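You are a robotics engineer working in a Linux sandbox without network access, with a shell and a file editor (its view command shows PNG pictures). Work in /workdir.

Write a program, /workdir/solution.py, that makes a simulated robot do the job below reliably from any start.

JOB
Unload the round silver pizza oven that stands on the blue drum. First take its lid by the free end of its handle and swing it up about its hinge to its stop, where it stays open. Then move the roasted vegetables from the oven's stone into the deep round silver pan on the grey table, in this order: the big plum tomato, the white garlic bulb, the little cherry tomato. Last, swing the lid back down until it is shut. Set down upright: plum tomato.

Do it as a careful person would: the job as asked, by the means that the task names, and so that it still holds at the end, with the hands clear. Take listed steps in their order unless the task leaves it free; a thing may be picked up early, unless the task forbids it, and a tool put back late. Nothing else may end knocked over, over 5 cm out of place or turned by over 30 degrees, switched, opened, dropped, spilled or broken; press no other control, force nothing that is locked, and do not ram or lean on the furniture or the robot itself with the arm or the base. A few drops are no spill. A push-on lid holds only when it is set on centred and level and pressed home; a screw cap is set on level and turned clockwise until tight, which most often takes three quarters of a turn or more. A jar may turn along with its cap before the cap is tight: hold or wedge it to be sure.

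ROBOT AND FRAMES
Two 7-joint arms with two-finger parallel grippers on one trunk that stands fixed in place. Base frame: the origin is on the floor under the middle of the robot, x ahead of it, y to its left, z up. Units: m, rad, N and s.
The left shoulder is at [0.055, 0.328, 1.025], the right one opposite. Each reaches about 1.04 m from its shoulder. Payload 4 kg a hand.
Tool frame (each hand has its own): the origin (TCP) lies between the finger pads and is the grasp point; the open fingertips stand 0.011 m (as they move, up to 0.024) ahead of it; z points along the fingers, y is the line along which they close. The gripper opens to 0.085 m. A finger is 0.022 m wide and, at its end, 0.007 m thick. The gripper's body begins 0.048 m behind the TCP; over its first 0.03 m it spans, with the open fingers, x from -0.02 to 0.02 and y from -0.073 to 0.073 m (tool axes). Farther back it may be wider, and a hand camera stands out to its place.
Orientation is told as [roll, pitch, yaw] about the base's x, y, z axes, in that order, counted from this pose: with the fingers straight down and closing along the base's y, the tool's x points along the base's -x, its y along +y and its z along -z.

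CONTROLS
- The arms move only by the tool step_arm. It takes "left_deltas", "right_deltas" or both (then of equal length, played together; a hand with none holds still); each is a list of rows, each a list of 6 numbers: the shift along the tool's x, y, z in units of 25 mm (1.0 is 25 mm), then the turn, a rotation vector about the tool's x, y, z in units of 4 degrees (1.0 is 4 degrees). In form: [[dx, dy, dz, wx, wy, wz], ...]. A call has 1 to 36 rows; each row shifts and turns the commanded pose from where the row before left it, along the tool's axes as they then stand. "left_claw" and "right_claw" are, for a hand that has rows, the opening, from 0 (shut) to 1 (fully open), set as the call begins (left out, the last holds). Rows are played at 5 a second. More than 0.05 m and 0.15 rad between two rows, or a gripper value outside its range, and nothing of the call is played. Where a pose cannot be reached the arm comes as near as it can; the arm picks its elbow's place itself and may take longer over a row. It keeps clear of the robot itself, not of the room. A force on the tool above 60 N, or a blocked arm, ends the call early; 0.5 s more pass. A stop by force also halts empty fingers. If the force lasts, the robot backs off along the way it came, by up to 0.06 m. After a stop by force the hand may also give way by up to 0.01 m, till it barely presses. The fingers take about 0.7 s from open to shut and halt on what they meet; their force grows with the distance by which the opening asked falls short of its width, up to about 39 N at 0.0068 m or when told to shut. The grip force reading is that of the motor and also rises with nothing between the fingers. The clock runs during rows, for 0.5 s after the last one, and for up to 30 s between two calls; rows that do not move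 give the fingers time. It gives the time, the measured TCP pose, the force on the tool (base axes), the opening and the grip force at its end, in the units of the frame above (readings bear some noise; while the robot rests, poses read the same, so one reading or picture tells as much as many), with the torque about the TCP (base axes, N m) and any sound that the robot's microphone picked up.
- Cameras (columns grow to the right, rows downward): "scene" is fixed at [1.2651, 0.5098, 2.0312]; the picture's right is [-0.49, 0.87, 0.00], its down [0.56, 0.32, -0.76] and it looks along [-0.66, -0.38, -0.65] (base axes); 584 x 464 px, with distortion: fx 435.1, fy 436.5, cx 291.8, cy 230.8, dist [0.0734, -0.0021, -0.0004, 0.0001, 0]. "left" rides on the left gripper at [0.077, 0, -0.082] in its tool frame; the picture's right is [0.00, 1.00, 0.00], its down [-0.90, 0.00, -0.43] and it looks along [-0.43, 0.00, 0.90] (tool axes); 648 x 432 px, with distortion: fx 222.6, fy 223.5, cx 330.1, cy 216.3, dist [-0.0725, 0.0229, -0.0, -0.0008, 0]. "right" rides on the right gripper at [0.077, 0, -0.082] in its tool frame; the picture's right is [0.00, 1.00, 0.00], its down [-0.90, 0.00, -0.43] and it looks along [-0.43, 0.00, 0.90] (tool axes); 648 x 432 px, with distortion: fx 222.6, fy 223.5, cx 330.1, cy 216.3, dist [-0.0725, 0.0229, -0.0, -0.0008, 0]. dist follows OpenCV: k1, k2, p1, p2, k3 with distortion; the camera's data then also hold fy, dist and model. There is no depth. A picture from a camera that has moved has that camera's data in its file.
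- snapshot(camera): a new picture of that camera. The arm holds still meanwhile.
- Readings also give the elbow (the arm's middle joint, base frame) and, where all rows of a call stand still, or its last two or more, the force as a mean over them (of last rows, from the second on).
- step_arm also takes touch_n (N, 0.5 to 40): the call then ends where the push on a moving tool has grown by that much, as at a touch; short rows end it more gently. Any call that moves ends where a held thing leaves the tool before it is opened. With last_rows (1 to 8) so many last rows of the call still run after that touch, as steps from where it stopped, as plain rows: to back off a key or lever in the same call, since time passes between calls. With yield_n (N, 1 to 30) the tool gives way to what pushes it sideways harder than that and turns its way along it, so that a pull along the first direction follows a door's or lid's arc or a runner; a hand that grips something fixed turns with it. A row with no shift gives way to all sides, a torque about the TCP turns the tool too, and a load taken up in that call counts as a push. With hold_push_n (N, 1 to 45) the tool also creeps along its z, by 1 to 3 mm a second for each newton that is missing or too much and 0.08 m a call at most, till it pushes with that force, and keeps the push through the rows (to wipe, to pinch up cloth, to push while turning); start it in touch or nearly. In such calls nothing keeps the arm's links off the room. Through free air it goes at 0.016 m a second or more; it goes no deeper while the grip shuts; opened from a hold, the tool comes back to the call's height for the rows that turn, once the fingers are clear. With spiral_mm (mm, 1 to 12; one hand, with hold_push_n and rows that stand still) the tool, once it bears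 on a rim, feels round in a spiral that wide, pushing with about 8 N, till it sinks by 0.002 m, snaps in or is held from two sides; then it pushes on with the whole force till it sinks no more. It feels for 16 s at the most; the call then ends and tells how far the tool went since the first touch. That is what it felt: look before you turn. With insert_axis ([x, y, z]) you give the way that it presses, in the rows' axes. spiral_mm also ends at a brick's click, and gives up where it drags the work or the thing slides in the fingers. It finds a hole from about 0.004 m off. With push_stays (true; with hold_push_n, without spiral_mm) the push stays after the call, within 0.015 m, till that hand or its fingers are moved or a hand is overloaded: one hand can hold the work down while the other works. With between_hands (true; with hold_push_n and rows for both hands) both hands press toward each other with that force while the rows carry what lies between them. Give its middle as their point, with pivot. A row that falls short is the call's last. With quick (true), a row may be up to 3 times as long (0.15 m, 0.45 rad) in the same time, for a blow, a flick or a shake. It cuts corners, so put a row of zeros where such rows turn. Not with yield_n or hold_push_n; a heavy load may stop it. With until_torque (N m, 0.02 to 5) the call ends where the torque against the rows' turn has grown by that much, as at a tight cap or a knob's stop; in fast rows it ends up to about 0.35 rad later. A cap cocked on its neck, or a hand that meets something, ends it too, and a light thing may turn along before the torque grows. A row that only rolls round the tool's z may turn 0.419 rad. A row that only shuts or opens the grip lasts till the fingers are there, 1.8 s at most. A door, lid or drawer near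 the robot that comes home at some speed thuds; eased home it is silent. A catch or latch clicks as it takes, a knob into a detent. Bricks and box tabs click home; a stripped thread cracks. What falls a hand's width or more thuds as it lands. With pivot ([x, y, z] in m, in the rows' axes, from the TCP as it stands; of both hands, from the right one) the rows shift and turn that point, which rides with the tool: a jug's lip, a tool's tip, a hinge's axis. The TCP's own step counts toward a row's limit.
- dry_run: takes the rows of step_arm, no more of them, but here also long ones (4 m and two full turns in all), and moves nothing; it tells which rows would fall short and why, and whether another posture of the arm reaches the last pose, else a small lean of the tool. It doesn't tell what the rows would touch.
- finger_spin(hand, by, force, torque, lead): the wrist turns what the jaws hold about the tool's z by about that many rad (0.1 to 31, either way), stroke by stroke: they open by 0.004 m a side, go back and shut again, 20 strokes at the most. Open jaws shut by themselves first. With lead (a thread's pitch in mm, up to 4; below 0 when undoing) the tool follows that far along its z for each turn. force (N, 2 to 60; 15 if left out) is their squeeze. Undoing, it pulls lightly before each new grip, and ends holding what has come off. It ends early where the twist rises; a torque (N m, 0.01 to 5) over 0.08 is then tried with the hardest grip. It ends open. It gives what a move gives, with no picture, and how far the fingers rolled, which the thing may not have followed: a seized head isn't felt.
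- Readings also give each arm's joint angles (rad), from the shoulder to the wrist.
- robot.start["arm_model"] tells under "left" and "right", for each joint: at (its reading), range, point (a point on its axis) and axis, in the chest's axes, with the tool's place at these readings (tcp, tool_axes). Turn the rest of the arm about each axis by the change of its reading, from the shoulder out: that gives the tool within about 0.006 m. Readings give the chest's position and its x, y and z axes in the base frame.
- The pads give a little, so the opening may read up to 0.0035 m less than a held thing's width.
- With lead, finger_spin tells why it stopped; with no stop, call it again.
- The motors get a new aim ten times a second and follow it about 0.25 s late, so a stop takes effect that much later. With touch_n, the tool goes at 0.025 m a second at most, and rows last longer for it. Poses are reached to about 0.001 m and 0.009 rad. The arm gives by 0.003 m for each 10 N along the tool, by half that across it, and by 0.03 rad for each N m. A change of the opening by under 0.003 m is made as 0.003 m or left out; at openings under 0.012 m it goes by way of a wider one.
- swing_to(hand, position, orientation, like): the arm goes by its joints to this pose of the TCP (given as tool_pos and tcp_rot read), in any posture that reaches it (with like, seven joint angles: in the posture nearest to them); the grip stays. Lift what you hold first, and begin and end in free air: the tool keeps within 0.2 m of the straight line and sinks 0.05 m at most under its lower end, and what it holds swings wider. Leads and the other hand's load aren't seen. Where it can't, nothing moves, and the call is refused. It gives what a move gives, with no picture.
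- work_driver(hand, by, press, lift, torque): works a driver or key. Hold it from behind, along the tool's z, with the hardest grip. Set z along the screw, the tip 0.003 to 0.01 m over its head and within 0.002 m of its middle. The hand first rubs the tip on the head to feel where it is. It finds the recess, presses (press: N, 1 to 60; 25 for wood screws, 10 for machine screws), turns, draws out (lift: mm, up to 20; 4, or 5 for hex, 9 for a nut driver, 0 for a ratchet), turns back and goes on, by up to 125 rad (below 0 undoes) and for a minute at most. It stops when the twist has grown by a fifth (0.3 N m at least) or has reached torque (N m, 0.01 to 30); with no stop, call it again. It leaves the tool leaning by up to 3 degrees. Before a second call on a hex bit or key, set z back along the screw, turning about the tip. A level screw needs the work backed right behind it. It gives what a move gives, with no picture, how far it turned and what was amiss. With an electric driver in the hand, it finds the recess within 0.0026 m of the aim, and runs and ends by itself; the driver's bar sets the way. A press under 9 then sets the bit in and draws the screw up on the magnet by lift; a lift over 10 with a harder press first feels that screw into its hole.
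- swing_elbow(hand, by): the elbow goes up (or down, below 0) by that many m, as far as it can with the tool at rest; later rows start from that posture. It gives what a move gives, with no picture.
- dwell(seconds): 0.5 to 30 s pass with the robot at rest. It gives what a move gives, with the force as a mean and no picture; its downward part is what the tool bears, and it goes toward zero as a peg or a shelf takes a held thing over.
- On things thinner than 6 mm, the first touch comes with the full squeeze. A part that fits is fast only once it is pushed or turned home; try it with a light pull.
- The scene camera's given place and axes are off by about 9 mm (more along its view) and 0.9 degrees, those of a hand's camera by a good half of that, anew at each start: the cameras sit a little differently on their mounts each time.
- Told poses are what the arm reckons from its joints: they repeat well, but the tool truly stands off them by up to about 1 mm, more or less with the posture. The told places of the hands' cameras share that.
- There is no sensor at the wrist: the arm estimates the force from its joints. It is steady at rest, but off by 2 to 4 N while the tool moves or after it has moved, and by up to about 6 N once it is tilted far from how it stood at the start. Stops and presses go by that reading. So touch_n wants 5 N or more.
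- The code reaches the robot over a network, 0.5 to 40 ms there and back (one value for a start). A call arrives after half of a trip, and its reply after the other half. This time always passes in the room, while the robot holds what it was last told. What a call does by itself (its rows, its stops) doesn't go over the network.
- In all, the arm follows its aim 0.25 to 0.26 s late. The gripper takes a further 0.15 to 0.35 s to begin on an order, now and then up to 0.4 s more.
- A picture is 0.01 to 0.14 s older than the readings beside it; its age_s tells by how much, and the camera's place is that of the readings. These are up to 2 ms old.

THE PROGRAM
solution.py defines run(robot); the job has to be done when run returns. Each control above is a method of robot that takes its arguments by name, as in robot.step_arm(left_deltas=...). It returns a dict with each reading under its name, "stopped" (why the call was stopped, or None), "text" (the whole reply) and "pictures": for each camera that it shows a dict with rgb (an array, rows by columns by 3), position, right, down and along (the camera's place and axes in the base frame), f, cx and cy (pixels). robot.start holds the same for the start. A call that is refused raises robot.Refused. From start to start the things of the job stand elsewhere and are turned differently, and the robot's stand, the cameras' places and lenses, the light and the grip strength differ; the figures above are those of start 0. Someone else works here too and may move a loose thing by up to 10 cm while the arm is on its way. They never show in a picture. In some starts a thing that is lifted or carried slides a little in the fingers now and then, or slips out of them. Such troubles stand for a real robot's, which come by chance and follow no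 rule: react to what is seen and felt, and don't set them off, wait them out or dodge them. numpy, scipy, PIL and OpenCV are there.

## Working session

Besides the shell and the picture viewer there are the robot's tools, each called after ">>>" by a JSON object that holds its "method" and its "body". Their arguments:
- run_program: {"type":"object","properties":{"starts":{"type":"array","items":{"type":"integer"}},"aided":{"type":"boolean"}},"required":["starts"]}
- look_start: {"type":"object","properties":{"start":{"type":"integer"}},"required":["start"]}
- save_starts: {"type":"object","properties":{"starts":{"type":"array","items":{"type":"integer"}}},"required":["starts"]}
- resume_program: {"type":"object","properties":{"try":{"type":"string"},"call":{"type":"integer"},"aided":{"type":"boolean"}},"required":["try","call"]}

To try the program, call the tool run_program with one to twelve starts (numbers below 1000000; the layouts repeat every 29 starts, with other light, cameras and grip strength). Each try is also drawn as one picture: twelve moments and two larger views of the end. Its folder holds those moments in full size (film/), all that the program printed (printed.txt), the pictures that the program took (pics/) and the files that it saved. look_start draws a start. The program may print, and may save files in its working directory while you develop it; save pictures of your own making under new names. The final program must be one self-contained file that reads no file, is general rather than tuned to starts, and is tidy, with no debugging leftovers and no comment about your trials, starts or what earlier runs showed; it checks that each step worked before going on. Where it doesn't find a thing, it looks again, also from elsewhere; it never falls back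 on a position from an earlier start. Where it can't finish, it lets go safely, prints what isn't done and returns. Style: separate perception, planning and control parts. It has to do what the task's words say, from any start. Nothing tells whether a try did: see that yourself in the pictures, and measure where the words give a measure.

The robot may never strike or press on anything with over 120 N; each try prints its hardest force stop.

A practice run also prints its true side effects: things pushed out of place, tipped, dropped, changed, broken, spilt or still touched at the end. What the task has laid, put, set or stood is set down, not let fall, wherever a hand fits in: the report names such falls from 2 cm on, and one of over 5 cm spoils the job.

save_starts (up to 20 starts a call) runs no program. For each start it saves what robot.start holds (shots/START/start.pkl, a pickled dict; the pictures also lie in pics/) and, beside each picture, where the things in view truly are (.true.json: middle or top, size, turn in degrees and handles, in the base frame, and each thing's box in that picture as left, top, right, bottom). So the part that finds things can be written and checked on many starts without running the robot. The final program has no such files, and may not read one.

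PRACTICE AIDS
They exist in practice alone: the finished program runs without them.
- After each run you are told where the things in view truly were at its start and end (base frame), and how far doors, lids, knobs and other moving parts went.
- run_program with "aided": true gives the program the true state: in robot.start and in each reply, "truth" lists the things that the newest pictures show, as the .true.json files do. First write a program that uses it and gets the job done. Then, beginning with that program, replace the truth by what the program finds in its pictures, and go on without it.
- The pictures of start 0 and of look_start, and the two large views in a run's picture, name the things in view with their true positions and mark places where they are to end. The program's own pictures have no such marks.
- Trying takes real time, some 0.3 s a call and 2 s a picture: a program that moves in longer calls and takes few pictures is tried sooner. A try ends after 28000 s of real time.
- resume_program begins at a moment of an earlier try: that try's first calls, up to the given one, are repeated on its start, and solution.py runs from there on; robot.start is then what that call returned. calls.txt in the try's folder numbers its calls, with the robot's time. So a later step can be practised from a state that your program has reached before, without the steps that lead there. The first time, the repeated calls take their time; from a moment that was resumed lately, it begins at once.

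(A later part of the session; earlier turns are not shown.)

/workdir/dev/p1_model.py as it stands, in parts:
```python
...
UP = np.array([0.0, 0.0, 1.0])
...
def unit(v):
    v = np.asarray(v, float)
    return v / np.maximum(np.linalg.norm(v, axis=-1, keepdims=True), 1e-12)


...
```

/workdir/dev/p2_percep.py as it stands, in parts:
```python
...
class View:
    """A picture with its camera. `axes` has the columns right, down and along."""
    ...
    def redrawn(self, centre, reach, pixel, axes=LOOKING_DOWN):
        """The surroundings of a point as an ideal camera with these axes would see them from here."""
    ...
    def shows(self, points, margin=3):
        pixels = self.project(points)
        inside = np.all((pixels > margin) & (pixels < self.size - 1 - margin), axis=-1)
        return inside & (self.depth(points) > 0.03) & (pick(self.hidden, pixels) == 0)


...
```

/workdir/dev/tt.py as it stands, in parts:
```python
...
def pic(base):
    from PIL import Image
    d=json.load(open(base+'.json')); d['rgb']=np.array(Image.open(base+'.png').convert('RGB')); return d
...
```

>>> {"method": "run_program", "body": {"starts": [302,303,304,305]}}

```text
start 302: the program ran to its end; ended at 258 s after 134 calls; force stops 0; side effects: none; picture: runs/030_start302/film.png
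truly, at the start (base frame, m): pizza oven lid middle [0.665, -0.289, 1.183], turned to -0.0 degrees (shut 0.0, open 58.0); deep pizza pan middle [0.682, 0.151, 0.92], turned 117.0 degrees; oven thermometer needle middle [0.453, -0.176, 0.928], turned to 13.0 degrees (shut 0.0, open 250.0); slicer carriage middle [0.684, 0.464, 1.09], slid to 0.0 (shut 0.0, open 0.13); slicer gauge plate middle [0.63, 0.583, 1.069], slid to 0.0 (shut 0.0, open 0.008); slicer food pusher middle [0.714, 0.533, 1.102], slid to -0.0 (shut 0.0, open 0.15); slicer thickness knob middle [0.615, 0.643, 1.011], turned to 0.0 degrees (shut 0.0, open 180.0); oven gas knob middle [0.582, -0.661, 0.949], turned to -0.0 degrees (shut 0.0, open 180.0)
truly, at the end (base frame, m): pizza oven lid middle [0.665, -0.289, 1.183], turned to -0.0 degrees (shut 0.0, open 58.0); plum tomato middle [0.681, 0.15, 0.933]; deep pizza pan middle [0.682, 0.151, 0.92], turned 117.0 degrees; garlic bulb middle [0.608, 0.091, 0.935], turned -174.0 degrees; cherry tomato middle [0.607, 0.21, 0.923], turned -49.0 degrees; extractor pull cord middle [-0.26, -0.66, 1.412], slid to -0.0 (shut 0.0, open 0.012); slicer gauge plate middle [0.63, 0.583, 1.069], slid to 0.0 (shut 0.0, open 0.008); slicer carriage middle [0.684, 0.464, 1.09], slid to 0.0 (shut 0.0, open 0.13)
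truly, parts that move: pizza oven lid turns from 0 (shut) to 58 (open) degrees: -0 at the start, -0 to 58 on the way, -0 at the end; oven thermometer needle turns from 0 (shut) to 250 (open) degrees: 13 at the start, 13 to 13 on the way, 13 at the end; slicer carriage slides from 0 (shut) to 130 (open) mm: 0 at the start, 0 to 0 on the way, 0 at the end; slicer gauge plate slides from 0 (shut) to 8 (open) mm: 0 at the start, 0 to 0 on the way, 0 at the end; slicer food pusher slides from 0 (shut) to 150 (open) mm: -0 at the start, -0 to -0 on the way, -0 at the end; slicer thickness knob turns from 0 (shut) to 180 (open) degrees: 0 at the start, 0 to 0 on the way, 0 at the end; oven gas knob turns from 0 (shut) to 180 (open) degrees: -0 at the start, -0 to -0 on the way, -0 at the end; oven igniter key slides from 0 (shut) to 3 (open) mm: -0 at the start, -0 to -0 on the way, -0 at the end
Done: the vegetables are in the pan and the lid is shut.

start 303: the program ran to its end; ended at 282 s after 144 calls; force stops 0; side effects: none; picture: runs/030_start303/film.png
truly, at the start (base frame, m): pizza oven lid middle [0.665, -0.239, 1.183], turned to -0.0 degrees (shut 0.0, open 58.0); deep pizza pan middle [0.766, 0.201, 0.92], turned -60.0 degrees; oven thermometer needle middle [0.453, -0.126, 0.928], turned to 13.0 degrees (shut 0.0, open 250.0); slicer carriage middle [0.684, 0.514, 1.09], slid to 0.0 (shut 0.0, open 0.13); oven gas knob middle [0.582, -0.611, 0.949], turned to -0.0 degrees (shut 0.0, open 180.0); slicer gauge plate middle [0.63, 0.633, 1.069], slid to 0.0 (shut 0.0, open 0.008); slicer food pusher middle [0.714, 0.583, 1.102], slid to -0.0 (shut 0.0, open 0.15); crumpled paper towel middle [0.665, -0.518, 0.872], its own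 corners [[0.614, -0.485, 0.869], [0.607, -0.536, 0.869], [0.715, -0.552, 0.869], [0.723, -0.501, 0.868]], 99% lying open; slicer thickness knob middle [0.615, 0.693, 1.011], turned to 0.0 degrees (shut 0.0, open 180.0)
truly, at the end (base frame, m): pizza oven lid middle [0.665, -0.239, 1.183], turned to -0.0 degrees (shut 0.0, open 58.0); plum tomato middle [0.676, 0.165, 0.933]; deep pizza pan middle [0.766, 0.201, 0.92], turned -60.0 degrees; garlic bulb middle [0.769, 0.236, 0.935], turned -174.0 degrees; cherry tomato middle [0.816, 0.121, 0.923], turned 113.0 degrees
truly, parts that move: pizza oven lid turns from 0 (shut) to 58 (open) degrees: -0 at the start, -0 to 58 on the way, -0 at the end; oven thermometer needle turns from 0 (shut) to 250 (open) degrees: 13 at the start, 13 to 13 on the way, 13 at the end; slicer carriage slides from 0 (shut) to 130 (open) mm: 0 at the start, 0 to 0 on the way, 0 at the end; oven gas knob turns from 0 (shut) to 180 (open) degrees: -0 at the start, -0 to -0 on the way, -0 at the end; slicer gauge plate slides from 0 (shut) to 8 (open) mm: 0 at the start, 0 to 0 on the way, 0 at the end; slicer food pusher slides from 0 (shut) to 150 (open) mm: -0 at the start, -0 to -0 on the way, -0 at the end; slicer thickness knob turns from 0 (shut) to 180 (open) degrees: 0 at the start, 0 to 0 on the way, 0 at the end; oven igniter key slides from 0 (shut) to 3 (open) mm: -0 at the start, -0 to -0 on the way, -0 at the end
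Done: the vegetables are in the pan and the lid is shut.

start 304: the program ran to its end; ended at 272 s after 142 calls; force stops 0; side effects: none; picture: runs/030_start304/film.png
truly, at the start (base frame, m): pizza oven lid middle [0.715, -0.239, 1.183], turned to -0.0 degrees (shut 0.0, open 58.0); deep pizza pan middle [0.695, 0.21, 0.92], turned 115.0 degrees; oven igniter key middle [0.513, -0.138, 1.026], slid to -0.0 (shut 0.0, open 0.003); oven thermometer needle middle [0.503, -0.126, 0.928], turned to 13.0 degrees (shut 0.0, open 250.0); slicer carriage middle [0.734, 0.514, 1.09], slid to 0.0 (shut 0.0, open 0.13); oven gas knob middle [0.632, -0.611, 0.949], turned to -0.0 degrees (shut 0.0, open 180.0); slicer gauge plate middle [0.68, 0.633, 1.069], slid to 0.0 (shut 0.0, open 0.008)
truly, at the end (base frame, m): pizza oven lid middle [0.715, -0.239, 1.183], turned to -0.0 degrees (shut 0.0, open 58.0); plum tomato middle [0.647, 0.159, 0.933]; deep pizza pan middle [0.695, 0.21, 0.92], turned 115.0 degrees; garlic bulb middle [0.622, 0.268, 0.935], turned 86.0 degrees; cherry tomato middle [0.77, 0.165, 0.923], turned 57.0 degrees; extractor pull cord middle [-0.21, -0.61, 1.412], slid to -0.0 (shut 0.0, open 0.012); slicer carriage middle [0.734, 0.514, 1.09], slid to 0.0 (shut 0.0, open 0.13)
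truly, parts that move: pizza oven lid turns from 0 (shut) to 58 (open) degrees: -0 at the start, -0 to 58 on the way, -0 at the end; oven igniter key slides from 0 (shut) to 3 (open) mm: -0 at the start, -0 to -0 on the way, -0 at the end; oven thermometer needle turns from 0 (shut) to 250 (open) degrees: 13 at the start, 13 to 13 on the way, 13 at the end; slicer carriage slides from 0 (shut) to 130 (open) mm: 0 at the start, 0 to 0 on the way, 0 at the end; oven gas knob turns from 0 (shut) to 180 (open) degrees: -0 at the start, -0 to -0 on the way, -0 at the end; slicer gauge plate slides from 0 (shut) to 8 (open) mm: 0 at the start, 0 to 0 on the way, 0 at the end; slicer thickness knob turns from 0 (shut) to 180 (open) degrees: 0 at the start, 0 to 0 on the way, 0 at the end; slicer food pusher slides from 0 (shut) to 150 (open) mm: -0 at the start, -0 to -0 on the way, -0 at the end
Done: the vegetables are in the pan and the lid is shut.

start 305: the program ran to its end; ended at 280 s after 142 calls; force stops 0; side effects: none; picture: runs/030_start305/film.png
truly, at the start (base frame, m): pizza oven lid middle [0.615, -0.239, 1.183], turned to -0.0 degrees (shut 0.0, open 58.0); deep pizza pan middle [0.565, 0.212, 0.92], turned -88.0 degrees; oven gas knob middle [0.532, -0.611, 0.949], turned to -0.0 degrees (shut 0.0, open 180.0); slicer carriage middle [0.634, 0.514, 1.09], slid to 0.0 (shut 0.0, open 0.13); slicer gauge plate middle [0.58, 0.633, 1.069], slid to 0.0 (shut 0.0, open 0.008); crumpled paper towel middle [0.615, -0.518, 0.872], its own corners [[0.564, -0.485, 0.869], [0.557, -0.536, 0.869], [0.665, -0.552, 0.869], [0.673, -0.501, 0.868]], 99% lying open; oven thermometer needle middle [0.403, -0.126, 0.928], turned to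 13.0 degrees (shut 0.0, open 250.0); slicer food pusher middle [0.664, 0.583, 1.102], slid to -0.0 (shut 0.0, open 0.15); slicer thickness knob middle [0.565, 0.693, 1.011], turned to 0.0 degrees (shut 0.0, open 180.0)
truly, at the end (base frame, m): pizza oven lid middle [0.615, -0.239, 1.183], turned to -0.0 degrees (shut 0.0, open 58.0); plum tomato middle [0.557, 0.198, 0.933]; deep pizza pan middle [0.565, 0.212, 0.92], turned -88.0 degrees; garlic bulb middle [0.509, 0.126, 0.935], turned -143.0 degrees; cherry tomato middle [0.504, 0.277, 0.923], turned -112.0 degrees; slicer gauge plate middle [0.58, 0.633, 1.069], slid to 0.0 (shut 0.0, open 0.008); slicer carriage middle [0.634, 0.514, 1.09], slid to 0.0 (shut 0.0, open 0.13); slicer food pusher middle [0.664, 0.583, 1.102], slid to -0.0 (shut 0.0, open 0.15); deli slicer frame middle [0.656, 0.637, 1.069], turned -90.0 degrees; extractor pull cord middle [-0.31, -0.61, 1.412], slid to -0.0 (shut 0.0, open 0.012)
truly, parts that move: pizza oven lid turns from 0 (shut) to 58 (open) degrees: -0 at the start, -0 to 58 on the way, -0 at the end; oven gas knob turns from 0 (shut) to 180 (open) degrees: -0 at the start, -0 to -0 on the way, -0 at the end; slicer carriage slides from 0 (shut) to 130 (open) mm: 0 at the start, 0 to 0 on the way, 0 at the end; slicer gauge plate slides from 0 (shut) to 8 (open) mm: 0 at the start, 0 to 0 on the way, 0 at the end; oven thermometer needle turns from 0 (shut) to 250 (open) degrees: 13 at the start, 13 to 13 on the way, 13 at the end; slicer food pusher slides from 0 (shut) to 150 (open) mm: -0 at the start, -0 to -0 on the way, -0 at the end; slicer thickness knob turns from 0 (shut) to 180 (open) degrees: 0 at the start, 0 to 0 on the way, 0 at the end; oven igniter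 key slides from 0 (shut) to 3 (open) mm: -0 at the start, -0 to -0 on the way, -0 at the end
Done: the vegetables are in the pan and the lid is shut.
```

```bash
ls /workdir/runs/030_start302 /workdir/runs/030_start302/film; ls /workdir/runs/030_start302/pics | wc -l
```

```text
/workdir/runs/030_start302:
calls.txt
film
film.png
pics
printed.txt
solution.py

/workdir/runs/030_start302/film:
00_0s.png
01_19s.png
02_37s.png
03_55s.png
04_71s.png
05_89s.png
06_115s.png
07_136s.png
08_160s.png
09_194s.png
10_229s.png
11_258s.png
54
```

View /workdir/runs/030_start302/film.png

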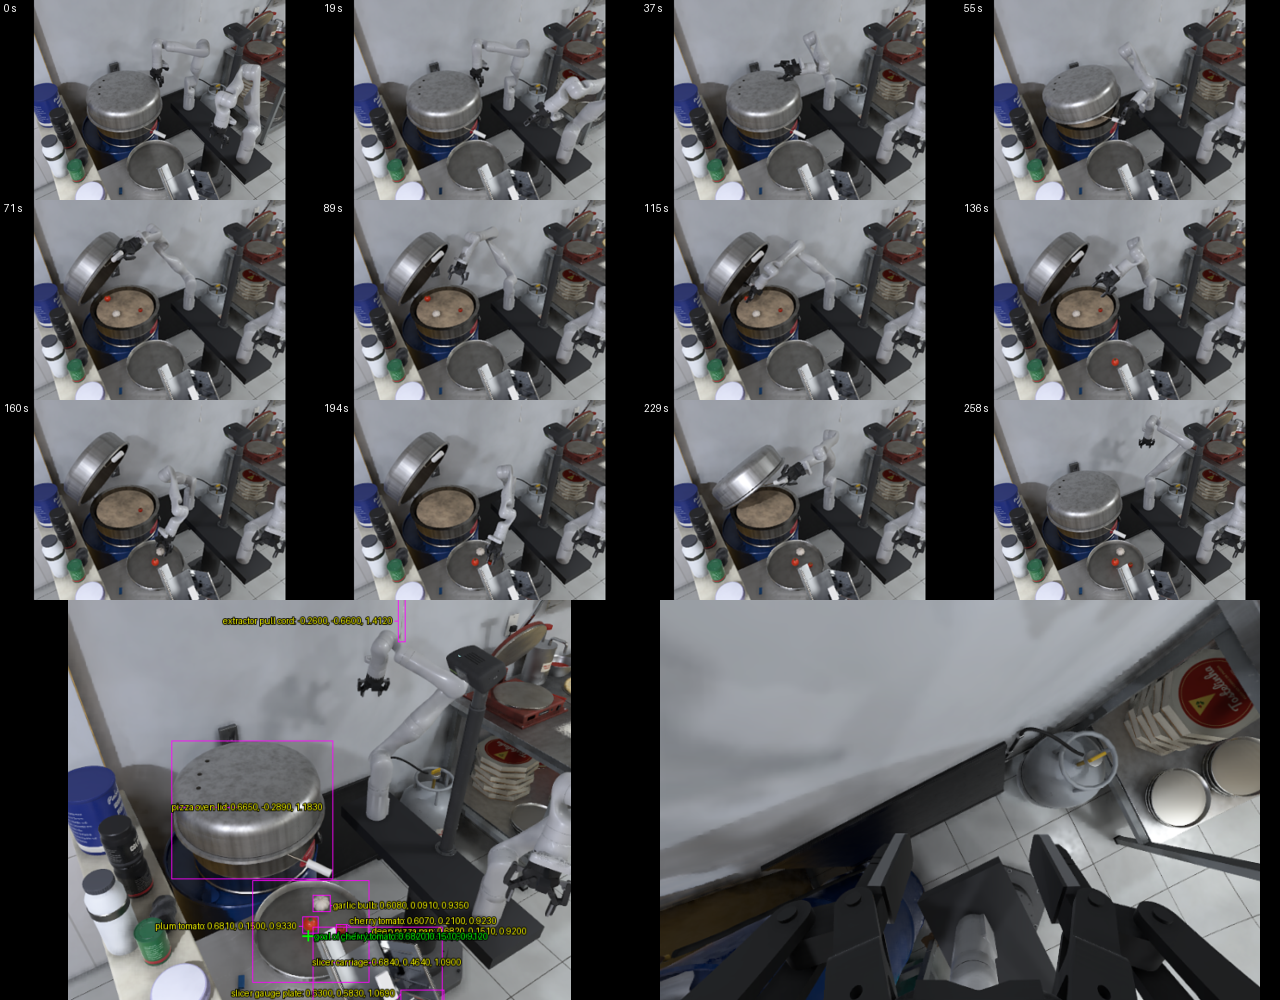

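>>> {"method": "run_program", "body": {"starts": [306,307,308,309,310,311,312,313]}}

```text
start 306: the program ran to its end; ended at 318 s after 153 calls; force stops 0; side effects: none; picture: runs/031_start306/film.png
truly, at the start (base frame, m): pizza oven lid middle [0.665, -0.189, 1.183], turned to -0.0 degrees (shut 0.0, open 58.0); deep pizza pan middle [0.633, 0.295, 0.92], turned -171.0 degrees; oven igniter key middle [0.463, -0.088, 1.026], slid to -0.0 (shut 0.0, open 0.003); oven thermometer needle middle [0.453, -0.076, 0.928], turned to 13.0 degrees (shut 0.0, open 250.0); oven gas knob middle [0.582, -0.561, 0.949], turned to -0.0 degrees (shut 0.0, open 180.0); slicer carriage middle [0.684, 0.564, 1.09], slid to 0.0 (shut 0.0, open 0.13); crumpled paper towel middle [0.665, -0.468, 0.872], its own corners [[0.614, -0.435, 0.869], [0.607, -0.486, 0.869], [0.715, -0.502, 0.869], [0.723, -0.451, 0.868]], 99% lying open; slicer gauge plate middle [0.63, 0.683, 1.069], slid to 0.0 (shut 0.0, open 0.008)
truly, at the end (base frame, m): pizza oven lid middle [0.665, -0.189, 1.183], turned to -0.0 degrees (shut 0.0, open 58.0); plum tomato middle [0.571, 0.236, 0.933]; deep pizza pan middle [0.633, 0.295, 0.92], turned -171.0 degrees; garlic bulb middle [0.663, 0.299, 0.935], turned -4.0 degrees; cherry tomato middle [0.598, 0.381, 0.923], turned -27.0 degrees
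truly, parts that move: pizza oven lid turns from 0 (shut) to 58 (open) degrees: -0 at the start, -0 to 58 on the way, -0 at the end; oven igniter key slides from 0 (shut) to 3 (open) mm: -0 at the start, -0 to -0 on the way, -0 at the end; oven thermometer needle turns from 0 (shut) to 250 (open) degrees: 13 at the start, 13 to 13 on the way, 13 at the end; oven gas knob turns from 0 (shut) to 180 (open) degrees: -0 at the start, -0 to -0 on the way, -0 at the end; slicer carriage slides from 0 (shut) to 130 (open) mm: 0 at the start, 0 to 0 on the way, 0 at the end; slicer gauge plate slides from 0 (shut) to 8 (open) mm: 0 at the start, 0 to 0 on the way, 0 at the end; slicer food pusher slides from 0 (shut) to 150 (open) mm: -0 at the start, -0 to -0 on the way, -0 at the end; slicer thickness knob turns from 0 (shut) to 180 (open) degrees: 0 at the start, 0 to 0 on the way, 0 at the end
Done: the vegetables are in the pan and the lid is shut.

start 307: the program ran to its end; ended at 307 s after 149 calls; force stops 0; side effects: none; picture: runs/031_start307/film.png
truly, at the start (base frame, m): pizza oven lid middle [0.715, -0.239, 1.183], turned to -0.0 degrees (shut 0.0, open 58.0); deep pizza pan middle [0.67, 0.232, 0.92], turned -86.0 degrees; oven igniter key middle [0.513, -0.138, 1.026], slid to -0.0 (shut 0.0, open 0.003); oven thermometer needle middle [0.503, -0.126, 0.928], turned to 13.0 degrees (shut 0.0, open 250.0); slicer carriage middle [0.734, 0.514, 1.09], slid to 0.0 (shut 0.0, open 0.13); slicer gauge plate middle [0.68, 0.633, 1.069], slid to 0.0 (shut 0.0, open 0.008)
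truly, at the end (base frame, m): pizza oven lid middle [0.715, -0.239, 1.183], turned to -0.0 degrees (shut 0.0, open 58.0); plum tomato middle [0.625, 0.18, 0.933]; deep pizza pan middle [0.67, 0.232, 0.92], turned -86.0 degrees; garlic bulb middle [0.608, 0.301, 0.935], turned -17.0 degrees; cherry tomato middle [0.742, 0.218, 0.923], turned -167.0 degrees; extractor pull cord middle [-0.21, -0.61, 1.412], slid to -0.0 (shut 0.0, open 0.012)
truly, parts that move: pizza oven lid turns from 0 (shut) to 58 (open) degrees: -0 at the start, -0 to 58 on the way, -0 at the end; oven igniter key slides from 0 (shut) to 3 (open) mm: -0 at the start, -0 to -0 on the way, -0 at the end; oven thermometer needle turns from 0 (shut) to 250 (open) degrees: 13 at the start, 13 to 13 on the way, 13 at the end; slicer carriage slides from 0 (shut) to 130 (open) mm: 0 at the start, 0 to 0 on the way, 0 at the end; slicer gauge plate slides from 0 (shut) to 8 (open) mm: 0 at the start, 0 to 0 on the way, 0 at the end; slicer food pusher slides from 0 (shut) to 150 (open) mm: -0 at the start, -0 to -0 on the way, -0 at the end; slicer thickness knob turns from 0 (shut) to 180 (open) degrees: 0 at the start, 0 to 0 on the way, 0 at the end; oven gas knob turns from 0 (shut) to 180 (open) degrees: -0 at the start, -0 to -0 on the way, -0 at the end
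Done: the vegetables are in the pan and the lid is shut.

start 308: the program ran to its end; ended at 304 s after 147 calls; force stops 0; side effects: none; picture: runs/031_start308/film.png
truly, at the start (base frame, m): pizza oven lid middle [0.715, -0.239, 1.183], turned to -0.0 degrees (shut 0.0, open 58.0); deep pizza pan middle [0.704, 0.22, 0.92], turned 43.0 degrees; oven igniter key middle [0.513, -0.138, 1.026], slid to -0.0 (shut 0.0, open 0.003); oven thermometer needle middle [0.503, -0.126, 0.928], turned to 13.0 degrees (shut 0.0, open 250.0); slicer carriage middle [0.734, 0.514, 1.09], slid to 0.0 (shut 0.0, open 0.13); oven gas knob middle [0.632, -0.611, 0.949], turned to -0.0 degrees (shut 0.0, open 180.0); slicer gauge plate middle [0.68, 0.633, 1.069], slid to 0.0 (shut 0.0, open 0.008)
truly, at the end (base frame, m): pizza oven lid middle [0.715, -0.239, 1.183], turned to -0.0 degrees (shut 0.0, open 58.0); plum tomato middle [0.668, 0.192, 0.933]; deep pizza pan middle [0.704, 0.22, 0.92], turned 43.0 degrees; garlic bulb middle [0.764, 0.288, 0.935], turned 166.0 degrees; cherry tomato middle [0.612, 0.249, 0.923], turned -18.0 degrees
truly, parts that move: pizza oven lid turns from 0 (shut) to 58 (open) degrees: -0 at the start, -0 to 58 on the way, -0 at the end; oven igniter key slides from 0 (shut) to 3 (open) mm: -0 at the start, -0 to -0 on the way, -0 at the end; oven thermometer needle turns from 0 (shut) to 250 (open) degrees: 13 at the start, 13 to 13 on the way, 13 at the end; slicer carriage slides from 0 (shut) to 130 (open) mm: 0 at the start, 0 to 0 on the way, 0 at the end; oven gas knob turns from 0 (shut) to 180 (open) degrees: -0 at the start, -0 to -0 on the way, -0 at the end; slicer gauge plate slides from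 0 (shut) to 8 (open) mm: 0 at the start, 0 to 0 on the way, 0 at the end; slicer food pusher slides from 0 (shut) to 150 (open) mm: -0 at the start, -0 to -0 on the way, -0 at the end; slicer thickness knob turns from 0 (shut) to 180 (open) degrees: 0 at the start, 0 to 0 on the way, 0 at the end
Done: the vegetables are in the pan and the lid is shut.

start 309: the program ran to its end; ended at 260 s after 136 calls; force stops 0; side effects: none; picture: runs/031_start309/film.png
truly, at the start (base frame, m): pizza oven lid middle [0.615, -0.239, 1.183], turned to -0.0 degrees (shut 0.0, open 58.0); deep pizza pan middle [0.652, 0.199, 0.92], turned -150.0 degrees; oven gas knob middle [0.532, -0.611, 0.949], turned to -0.0 degrees (shut 0.0, open 180.0); slicer carriage middle [0.634, 0.514, 1.09], slid to 0.0 (shut 0.0, open 0.13); slicer gauge plate middle [0.58, 0.633, 1.069], slid to 0.0 (shut 0.0, open 0.008); crumpled paper towel middle [0.615, -0.518, 0.872], its own corners [[0.564, -0.485, 0.869], [0.557, -0.536, 0.869], [0.665, -0.552, 0.869], [0.673, -0.501, 0.868]], 99% lying open; oven thermometer needle middle [0.403, -0.126, 0.928], turned to 13.0 degrees (shut 0.0, open 250.0); slicer food pusher middle [0.664, 0.583, 1.102], slid to -0.0 (shut 0.0, open 0.15); slicer thickness knob middle [0.565, 0.693, 1.011], turned to 0.0 degrees (shut 0.0, open 180.0)
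truly, at the end (base frame, m): pizza oven lid middle [0.615, -0.239, 1.183], turned to -0.0 degrees (shut 0.0, open 58.0); plum tomato middle [0.624, 0.167, 0.933]; deep pizza pan middle [0.652, 0.199, 0.92], turned -150.0 degrees; garlic bulb middle [0.603, 0.279, 0.935], turned -50.0 degrees; cherry tomato middle [0.55, 0.203, 0.923], turned 92.0 degrees; slicer gauge plate middle [0.58, 0.633, 1.069], slid to 0.0 (shut 0.0, open 0.008); slicer carriage middle [0.634, 0.514, 1.09], slid to 0.0 (shut 0.0, open 0.13); slicer food pusher middle [0.664, 0.583, 1.102], slid to -0.0 (shut 0.0, open 0.15)
truly, parts that move: pizza oven lid turns from 0 (shut) to 58 (open) degrees: -0 at the start, -0 to 58 on the way, -0 at the end; oven gas knob turns from 0 (shut) to 180 (open) degrees: -0 at the start, -0 to -0 on the way, -0 at the end; slicer carriage slides from 0 (shut) to 130 (open) mm: 0 at the start, 0 to 0 on the way, 0 at the end; slicer gauge plate slides from 0 (shut) to 8 (open) mm: 0 at the start, 0 to 0 on the way, 0 at the end; oven thermometer needle turns from 0 (shut) to 250 (open) degrees: 13 at the start, 13 to 13 on the way, 13 at the end; slicer food pusher slides from 0 (shut) to 150 (open) mm: -0 at the start, -0 to -0 on the way, -0 at the end; slicer thickness knob turns from 0 (shut) to 180 (open) degrees: 0 at the start, 0 to 0 on the way, 0 at the end; oven igniter key slides from 0 (shut) to 3 (open) mm: -0 at the start, -0 to -0 on the way, -0 at the end
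Done: the vegetables are in the pan and the lid is shut.

start 310: the program ran to its end; ended at 261 s after 136 calls; force stops 0; side effects: none; picture: runs/031_start310/film.png
truly, at the start (base frame, m): pizza oven lid middle [0.665, -0.289, 1.183], turned to -0.0 degrees (shut 0.0, open 58.0); deep pizza pan middle [0.666, 0.231, 0.92], turned 176.0 degrees; slicer carriage middle [0.684, 0.464, 1.09], slid to 0.0 (shut 0.0, open 0.13); slicer gauge plate middle [0.63, 0.583, 1.069], slid to 0.0 (shut 0.0, open 0.008); slicer food pusher middle [0.714, 0.533, 1.102], slid to -0.0 (shut 0.0, open 0.15); slicer thickness knob middle [0.615, 0.643, 1.011], turned to 0.0 degrees (shut 0.0, open 180.0); oven gas knob middle [0.582, -0.661, 0.949], turned to -0.0 degrees (shut 0.0, open 180.0)
truly, at the end (base frame, m): pizza oven lid middle [0.665, -0.289, 1.183], turned to -0.0 degrees (shut 0.0, open 58.0); plum tomato middle [0.619, 0.204, 0.933]; deep pizza pan middle [0.666, 0.231, 0.92], turned 176.0 degrees; garlic bulb middle [0.682, 0.137, 0.935], turned -130.0 degrees; cherry tomato middle [0.578, 0.274, 0.923], turned 81.0 degrees
truly, parts that move: pizza oven lid turns from 0 (shut) to 58 (open) degrees: -0 at the start, -0 to 58 on the way, -0 at the end; slicer carriage slides from 0 (shut) to 130 (open) mm: 0 at the start, 0 to 0 on the way, 0 at the end; slicer gauge plate slides from 0 (shut) to 8 (open) mm: 0 at the start, 0 to 0 on the way, 0 at the end; slicer food pusher slides from 0 (shut) to 150 (open) mm: -0 at the start, -0 to -0 on the way, -0 at the end; slicer thickness knob turns from 0 (shut) to 180 (open) degrees: 0 at the start, 0 to 0 on the way, 0 at the end; oven gas knob turns from 0 (shut) to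 180 (open) degrees: -0 at the start, -0 to -0 on the way, -0 at the end; oven igniter key slides from 0 (shut) to 3 (open) mm: -0 at the start, -0 to -0 on the way, -0 at the end; oven thermometer needle turns from 0 (shut) to 250 (open) degrees: 13 at the start, 13 to 13 on the way, 13 at the end
Done: the vegetables are in the pan and the lid is shut.

start 311: the program ran to its end; ended at 302 s after 149 calls; force stops 0; side effects: none; picture: runs/031_start311/film.png
truly, at the start (base frame, m): pizza oven lid middle [0.665, -0.289, 1.183], turned to -0.0 degrees (shut 0.0, open 58.0); deep pizza pan middle [0.811, 0.159, 0.92], turned 132.0 degrees; slicer carriage middle [0.684, 0.464, 1.09], slid to 0.0 (shut 0.0, open 0.13); slicer gauge plate middle [0.63, 0.583, 1.069], slid to 0.0 (shut 0.0, open 0.008); slicer thickness knob middle [0.615, 0.643, 1.011], turned to 0.0 degrees (shut 0.0, open 180.0); oven gas knob middle [0.582, -0.661, 0.949], turned to -0.0 degrees (shut 0.0, open 180.0)
truly, at the end (base frame, m): pizza oven lid middle [0.665, -0.289, 1.183], turned to -0.0 degrees (shut 0.0, open 58.0); plum tomato middle [0.738, 0.175, 0.933]; deep pizza pan middle [0.811, 0.159, 0.92], turned 132.0 degrees; garlic bulb middle [0.863, 0.103, 0.935], turned -69.0 degrees; cherry tomato middle [0.739, 0.093, 0.923], turned 156.0 degrees
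truly, parts that move: pizza oven lid turns from 0 (shut) to 58 (open) degrees: -0 at the start, -0 to 58 on the way, -0 at the end; slicer carriage slides from 0 (shut) to 130 (open) mm: 0 at the start, 0 to 0 on the way, 0 at the end; slicer gauge plate slides from 0 (shut) to 8 (open) mm: 0 at the start, 0 to 0 on the way, 0 at the end; slicer thickness knob turns from 0 (shut) to 180 (open) degrees: 0 at the start, 0 to 0 on the way, 0 at the end; oven gas knob turns from 0 (shut) to 180 (open) degrees: -0 at the start, -0 to -0 on the way, -0 at the end; oven igniter key slides from 0 (shut) to 3 (open) mm: -0 at the start, -0 to -0 on the way, -0 at the end; extractor pull cord slides from 0 (shut) to 12 (open) mm: -0 at the start, -0 to -0 on the way, -0 at the end
Done: the vegetables are in the pan and the lid is shut.

start 312: the program ran to its end; ended at 268 s after 143 calls; force stops 0; side effects: none; picture: runs/031_start312/film.png
truly, at the start (base frame, m): pizza oven lid middle [0.665, -0.189, 1.183], turned to -0.0 degrees (shut 0.0, open 58.0); deep pizza pan middle [0.617, 0.307, 0.92], turned -95.0 degrees; oven thermometer needle middle [0.453, -0.076, 0.928], turned to 13.0 degrees (shut 0.0, open 250.0); oven gas knob middle [0.582, -0.561, 0.949], turned to -0.0 degrees (shut 0.0, open 180.0); slicer carriage middle [0.684, 0.564, 1.09], slid to 0.0 (shut 0.0, open 0.13); crumpled paper towel middle [0.665, -0.468, 0.872], its own corners [[0.614, -0.435, 0.869], [0.607, -0.486, 0.869], [0.715, -0.502, 0.869], [0.723, -0.451, 0.868]], 99% lying open; slicer gauge plate middle [0.63, 0.683, 1.069], slid to 0.0 (shut 0.0, open 0.008)
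truly, at the end (base frame, m): pizza oven lid middle [0.665, -0.189, 1.183], turned to -0.0 degrees (shut 0.0, open 58.0); plum tomato middle [0.597, 0.29, 0.933]; deep pizza pan middle [0.617, 0.307, 0.92], turned -95.0 degrees; garlic bulb middle [0.617, 0.208, 0.935], turned -66.0 degrees; cherry tomato middle [0.544, 0.237, 0.923], turned -139.0 degrees; extractor pull cord middle [-0.26, -0.56, 1.412], slid to -0.0 (shut 0.0, open 0.012)
truly, parts that move: pizza oven lid turns from 0 (shut) to 58 (open) degrees: -0 at the start, -0 to 58 on the way, -0 at the end; oven thermometer needle turns from 0 (shut) to 250 (open) degrees: 13 at the start, 13 to 13 on the way, 13 at the end; oven gas knob turns from 0 (shut) to 180 (open) degrees: -0 at the start, -0 to -0 on the way, -0 at the end; slicer carriage slides from 0 (shut) to 130 (open) mm: 0 at the start, 0 to 0 on the way, 0 at the end; slicer gauge plate slides from 0 (shut) to 8 (open) mm: 0 at the start, 0 to 0 on the way, 0 at the end; oven igniter key slides from 0 (shut) to 3 (open) mm: -0 at the start, -0 to -0 on the way, -0 at the end; slicer food pusher slides from 0 (shut) to 150 (open) mm: -0 at the start, -0 to -0 on the way, -0 at the end; extractor pull cord slides from 0 (shut) to 12 (open) mm: -0 at the start, -0 to -0 on the way, -0 at the end
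Done: the vegetables are in the pan and the lid is shut.

start 313: the program ran to its end; ended at 281 s after 145 calls; force stops 0; side effects: none; picture: runs/031_start313/film.png
truly, at the start (base frame, m): pizza oven lid middle [0.615, -0.189, 1.183], turned to -0.0 degrees (shut 0.0, open 58.0); deep pizza pan middle [0.507, 0.195, 0.92], turned 67.0 degrees; oven gas knob middle [0.532, -0.561, 0.949], turned to -0.0 degrees (shut 0.0, open 180.0); crumpled paper towel middle [0.615, -0.468, 0.872], its own corners [[0.564, -0.435, 0.869], [0.557, -0.486, 0.869], [0.665, -0.502, 0.869], [0.673, -0.451, 0.868]], 99% lying open; slicer carriage middle [0.634, 0.564, 1.09], slid to 0.0 (shut 0.0, open 0.13); slicer gauge plate middle [0.58, 0.683, 1.069], slid to 0.0 (shut 0.0, open 0.008); slicer food pusher middle [0.664, 0.633, 1.102], slid to -0.0 (shut 0.0, open 0.15)
truly, at the end (base frame, m): pizza oven lid middle [0.615, -0.189, 1.183], turned to -0.0 degrees (shut 0.0, open 58.0); plum tomato middle [0.512, 0.191, 0.933]; deep pizza pan middle [0.507, 0.195, 0.92], turned 67.0 degrees; garlic bulb middle [0.493, 0.291, 0.935], turned -1.0 degrees; cherry tomato middle [0.608, 0.198, 0.923], turned 144.0 degrees; slicer gauge plate middle [0.58, 0.683, 1.069], slid to 0.0 (shut 0.0, open 0.008); extractor pull cord middle [-0.31, -0.56, 1.412], slid to -0.0 (shut 0.0, open 0.012)
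truly, parts that move: pizza oven lid turns from 0 (shut) to 58 (open) degrees: -0 at the start, -0 to 58 on the way, -0 at the end; oven gas knob turns from 0 (shut) to 180 (open) degrees: -0 at the start, -0 to -0 on the way, -0 at the end; slicer carriage slides from 0 (shut) to 130 (open) mm: 0 at the start, 0 to 0 on the way, 0 at the end; slicer gauge plate slides from 0 (shut) to 8 (open) mm: 0 at the start, 0 to 0 on the way, 0 at the end; slicer food pusher slides from 0 (shut) to 150 (open) mm: -0 at the start, -0 to -0 on the way, -0 at the end; oven igniter key slides from 0 (shut) to 3 (open) mm: -0 at the start, -0 to -0 on the way, -0 at the end; oven thermometer needle turns from 0 (shut) to 250 (open) degrees: 13 at the start, 13 to 13 on the way, 13 at the end; slicer thickness knob turns from 0 (shut) to 180 (open) degrees: 0 at the start, 0 to 0 on the way, 0 at the end
Done: the vegetables are in the pan and the lid is shut.
```

```bash
cd /workdir/dev; ls ../runs/031_start313/pics | tail -12; cat > t11.py <<'E'
import sys
from tt import *
from PIL import Image
plums={int(a.split(':')[0]):[float(x) for x in a.split(':')[1].split(',')]+[0.933] for a in sys.argv[2:]}
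ims=[]
for s,c in plums.items():
    r=sorted(glob.glob(f'/workdir/runs/*_start{s}'))[-1]; c=np.array(c); best=None
    for f in sorted(glob.glob(r+'/pics/*.png'))[-7:]:
        if 'scene' in f: continue
        v=View(pic(f[:-4])); d=v.position-c
        if v.shows(c,margin=30) and unit(d)[2]>0.6 and np.linalg.norm(d)<0.55: best=(v,f)
    v,f=best
    a=v.redrawn(c+0.02*UP,0.05,0.0005); im=Image.fromarray(a.rgb.clip(0,255).astype(np.uint8)).resize((200,200))
    from PIL import ImageDraw
    ImageDraw.Draw(im).text((3,3),f'{s} {f.split("/")[-1]} el{np.degrees(np.arcsin(unit(v.position-c)[2])):.0f}',fill='yellow'); ims.append(im)
W=Image.new('RGB',(1200,200*((len(ims)+5)//6)))
for i,im in enumerate(ims): W.paste(im,(200*(i%6),200*(i//6)))
W.save(sys.argv[1])
E
python3 t11.py /tmp/plums1.png 302:0.681,0.15 303:0.676,0.165 304:0.647,0.159 305:0.557,0.198 306:0.571,0.236 307:0.625,0.18 308:0.668,0.192 309:0.624,0.167 310:0.619,0.204 311:0.738,0.175 312:0.597,0.29 313:0.512,0.191; for r in ../runs/03[01]*; do echo $r $(grep -c snapshot $r/calls.txt) $(grep -c swing_to $r/calls.txt) $(grep -c dwell $r/calls.txt) $(grep -ci "refus\|stop" $r/calls.txt); done
```

```text
123_right.json
123_right.png
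125_right.json
125_right.png
130_right.json
130_right.png
133_right.json
133_right.png
138_right.json
138_right.png
166_right.json
166_right.png
../runs/030_start302 24 25 5 0
../runs/030_start303 24 33 5 0
../runs/030_start304 24 32 5 0
../runs/030_start305 24 32 5 0
../runs/031_start306 24 45 5 0
../runs/031_start307 24 40 5 0
../runs/031_start308 24 38 5 0
../runs/031_start309 24 27 5 0
../runs/031_start310 24 27 6 0
../runs/031_start311 24 38 5 0
../runs/031_start312 24 32 5 0
../runs/031_start313 24 34 5 0
```

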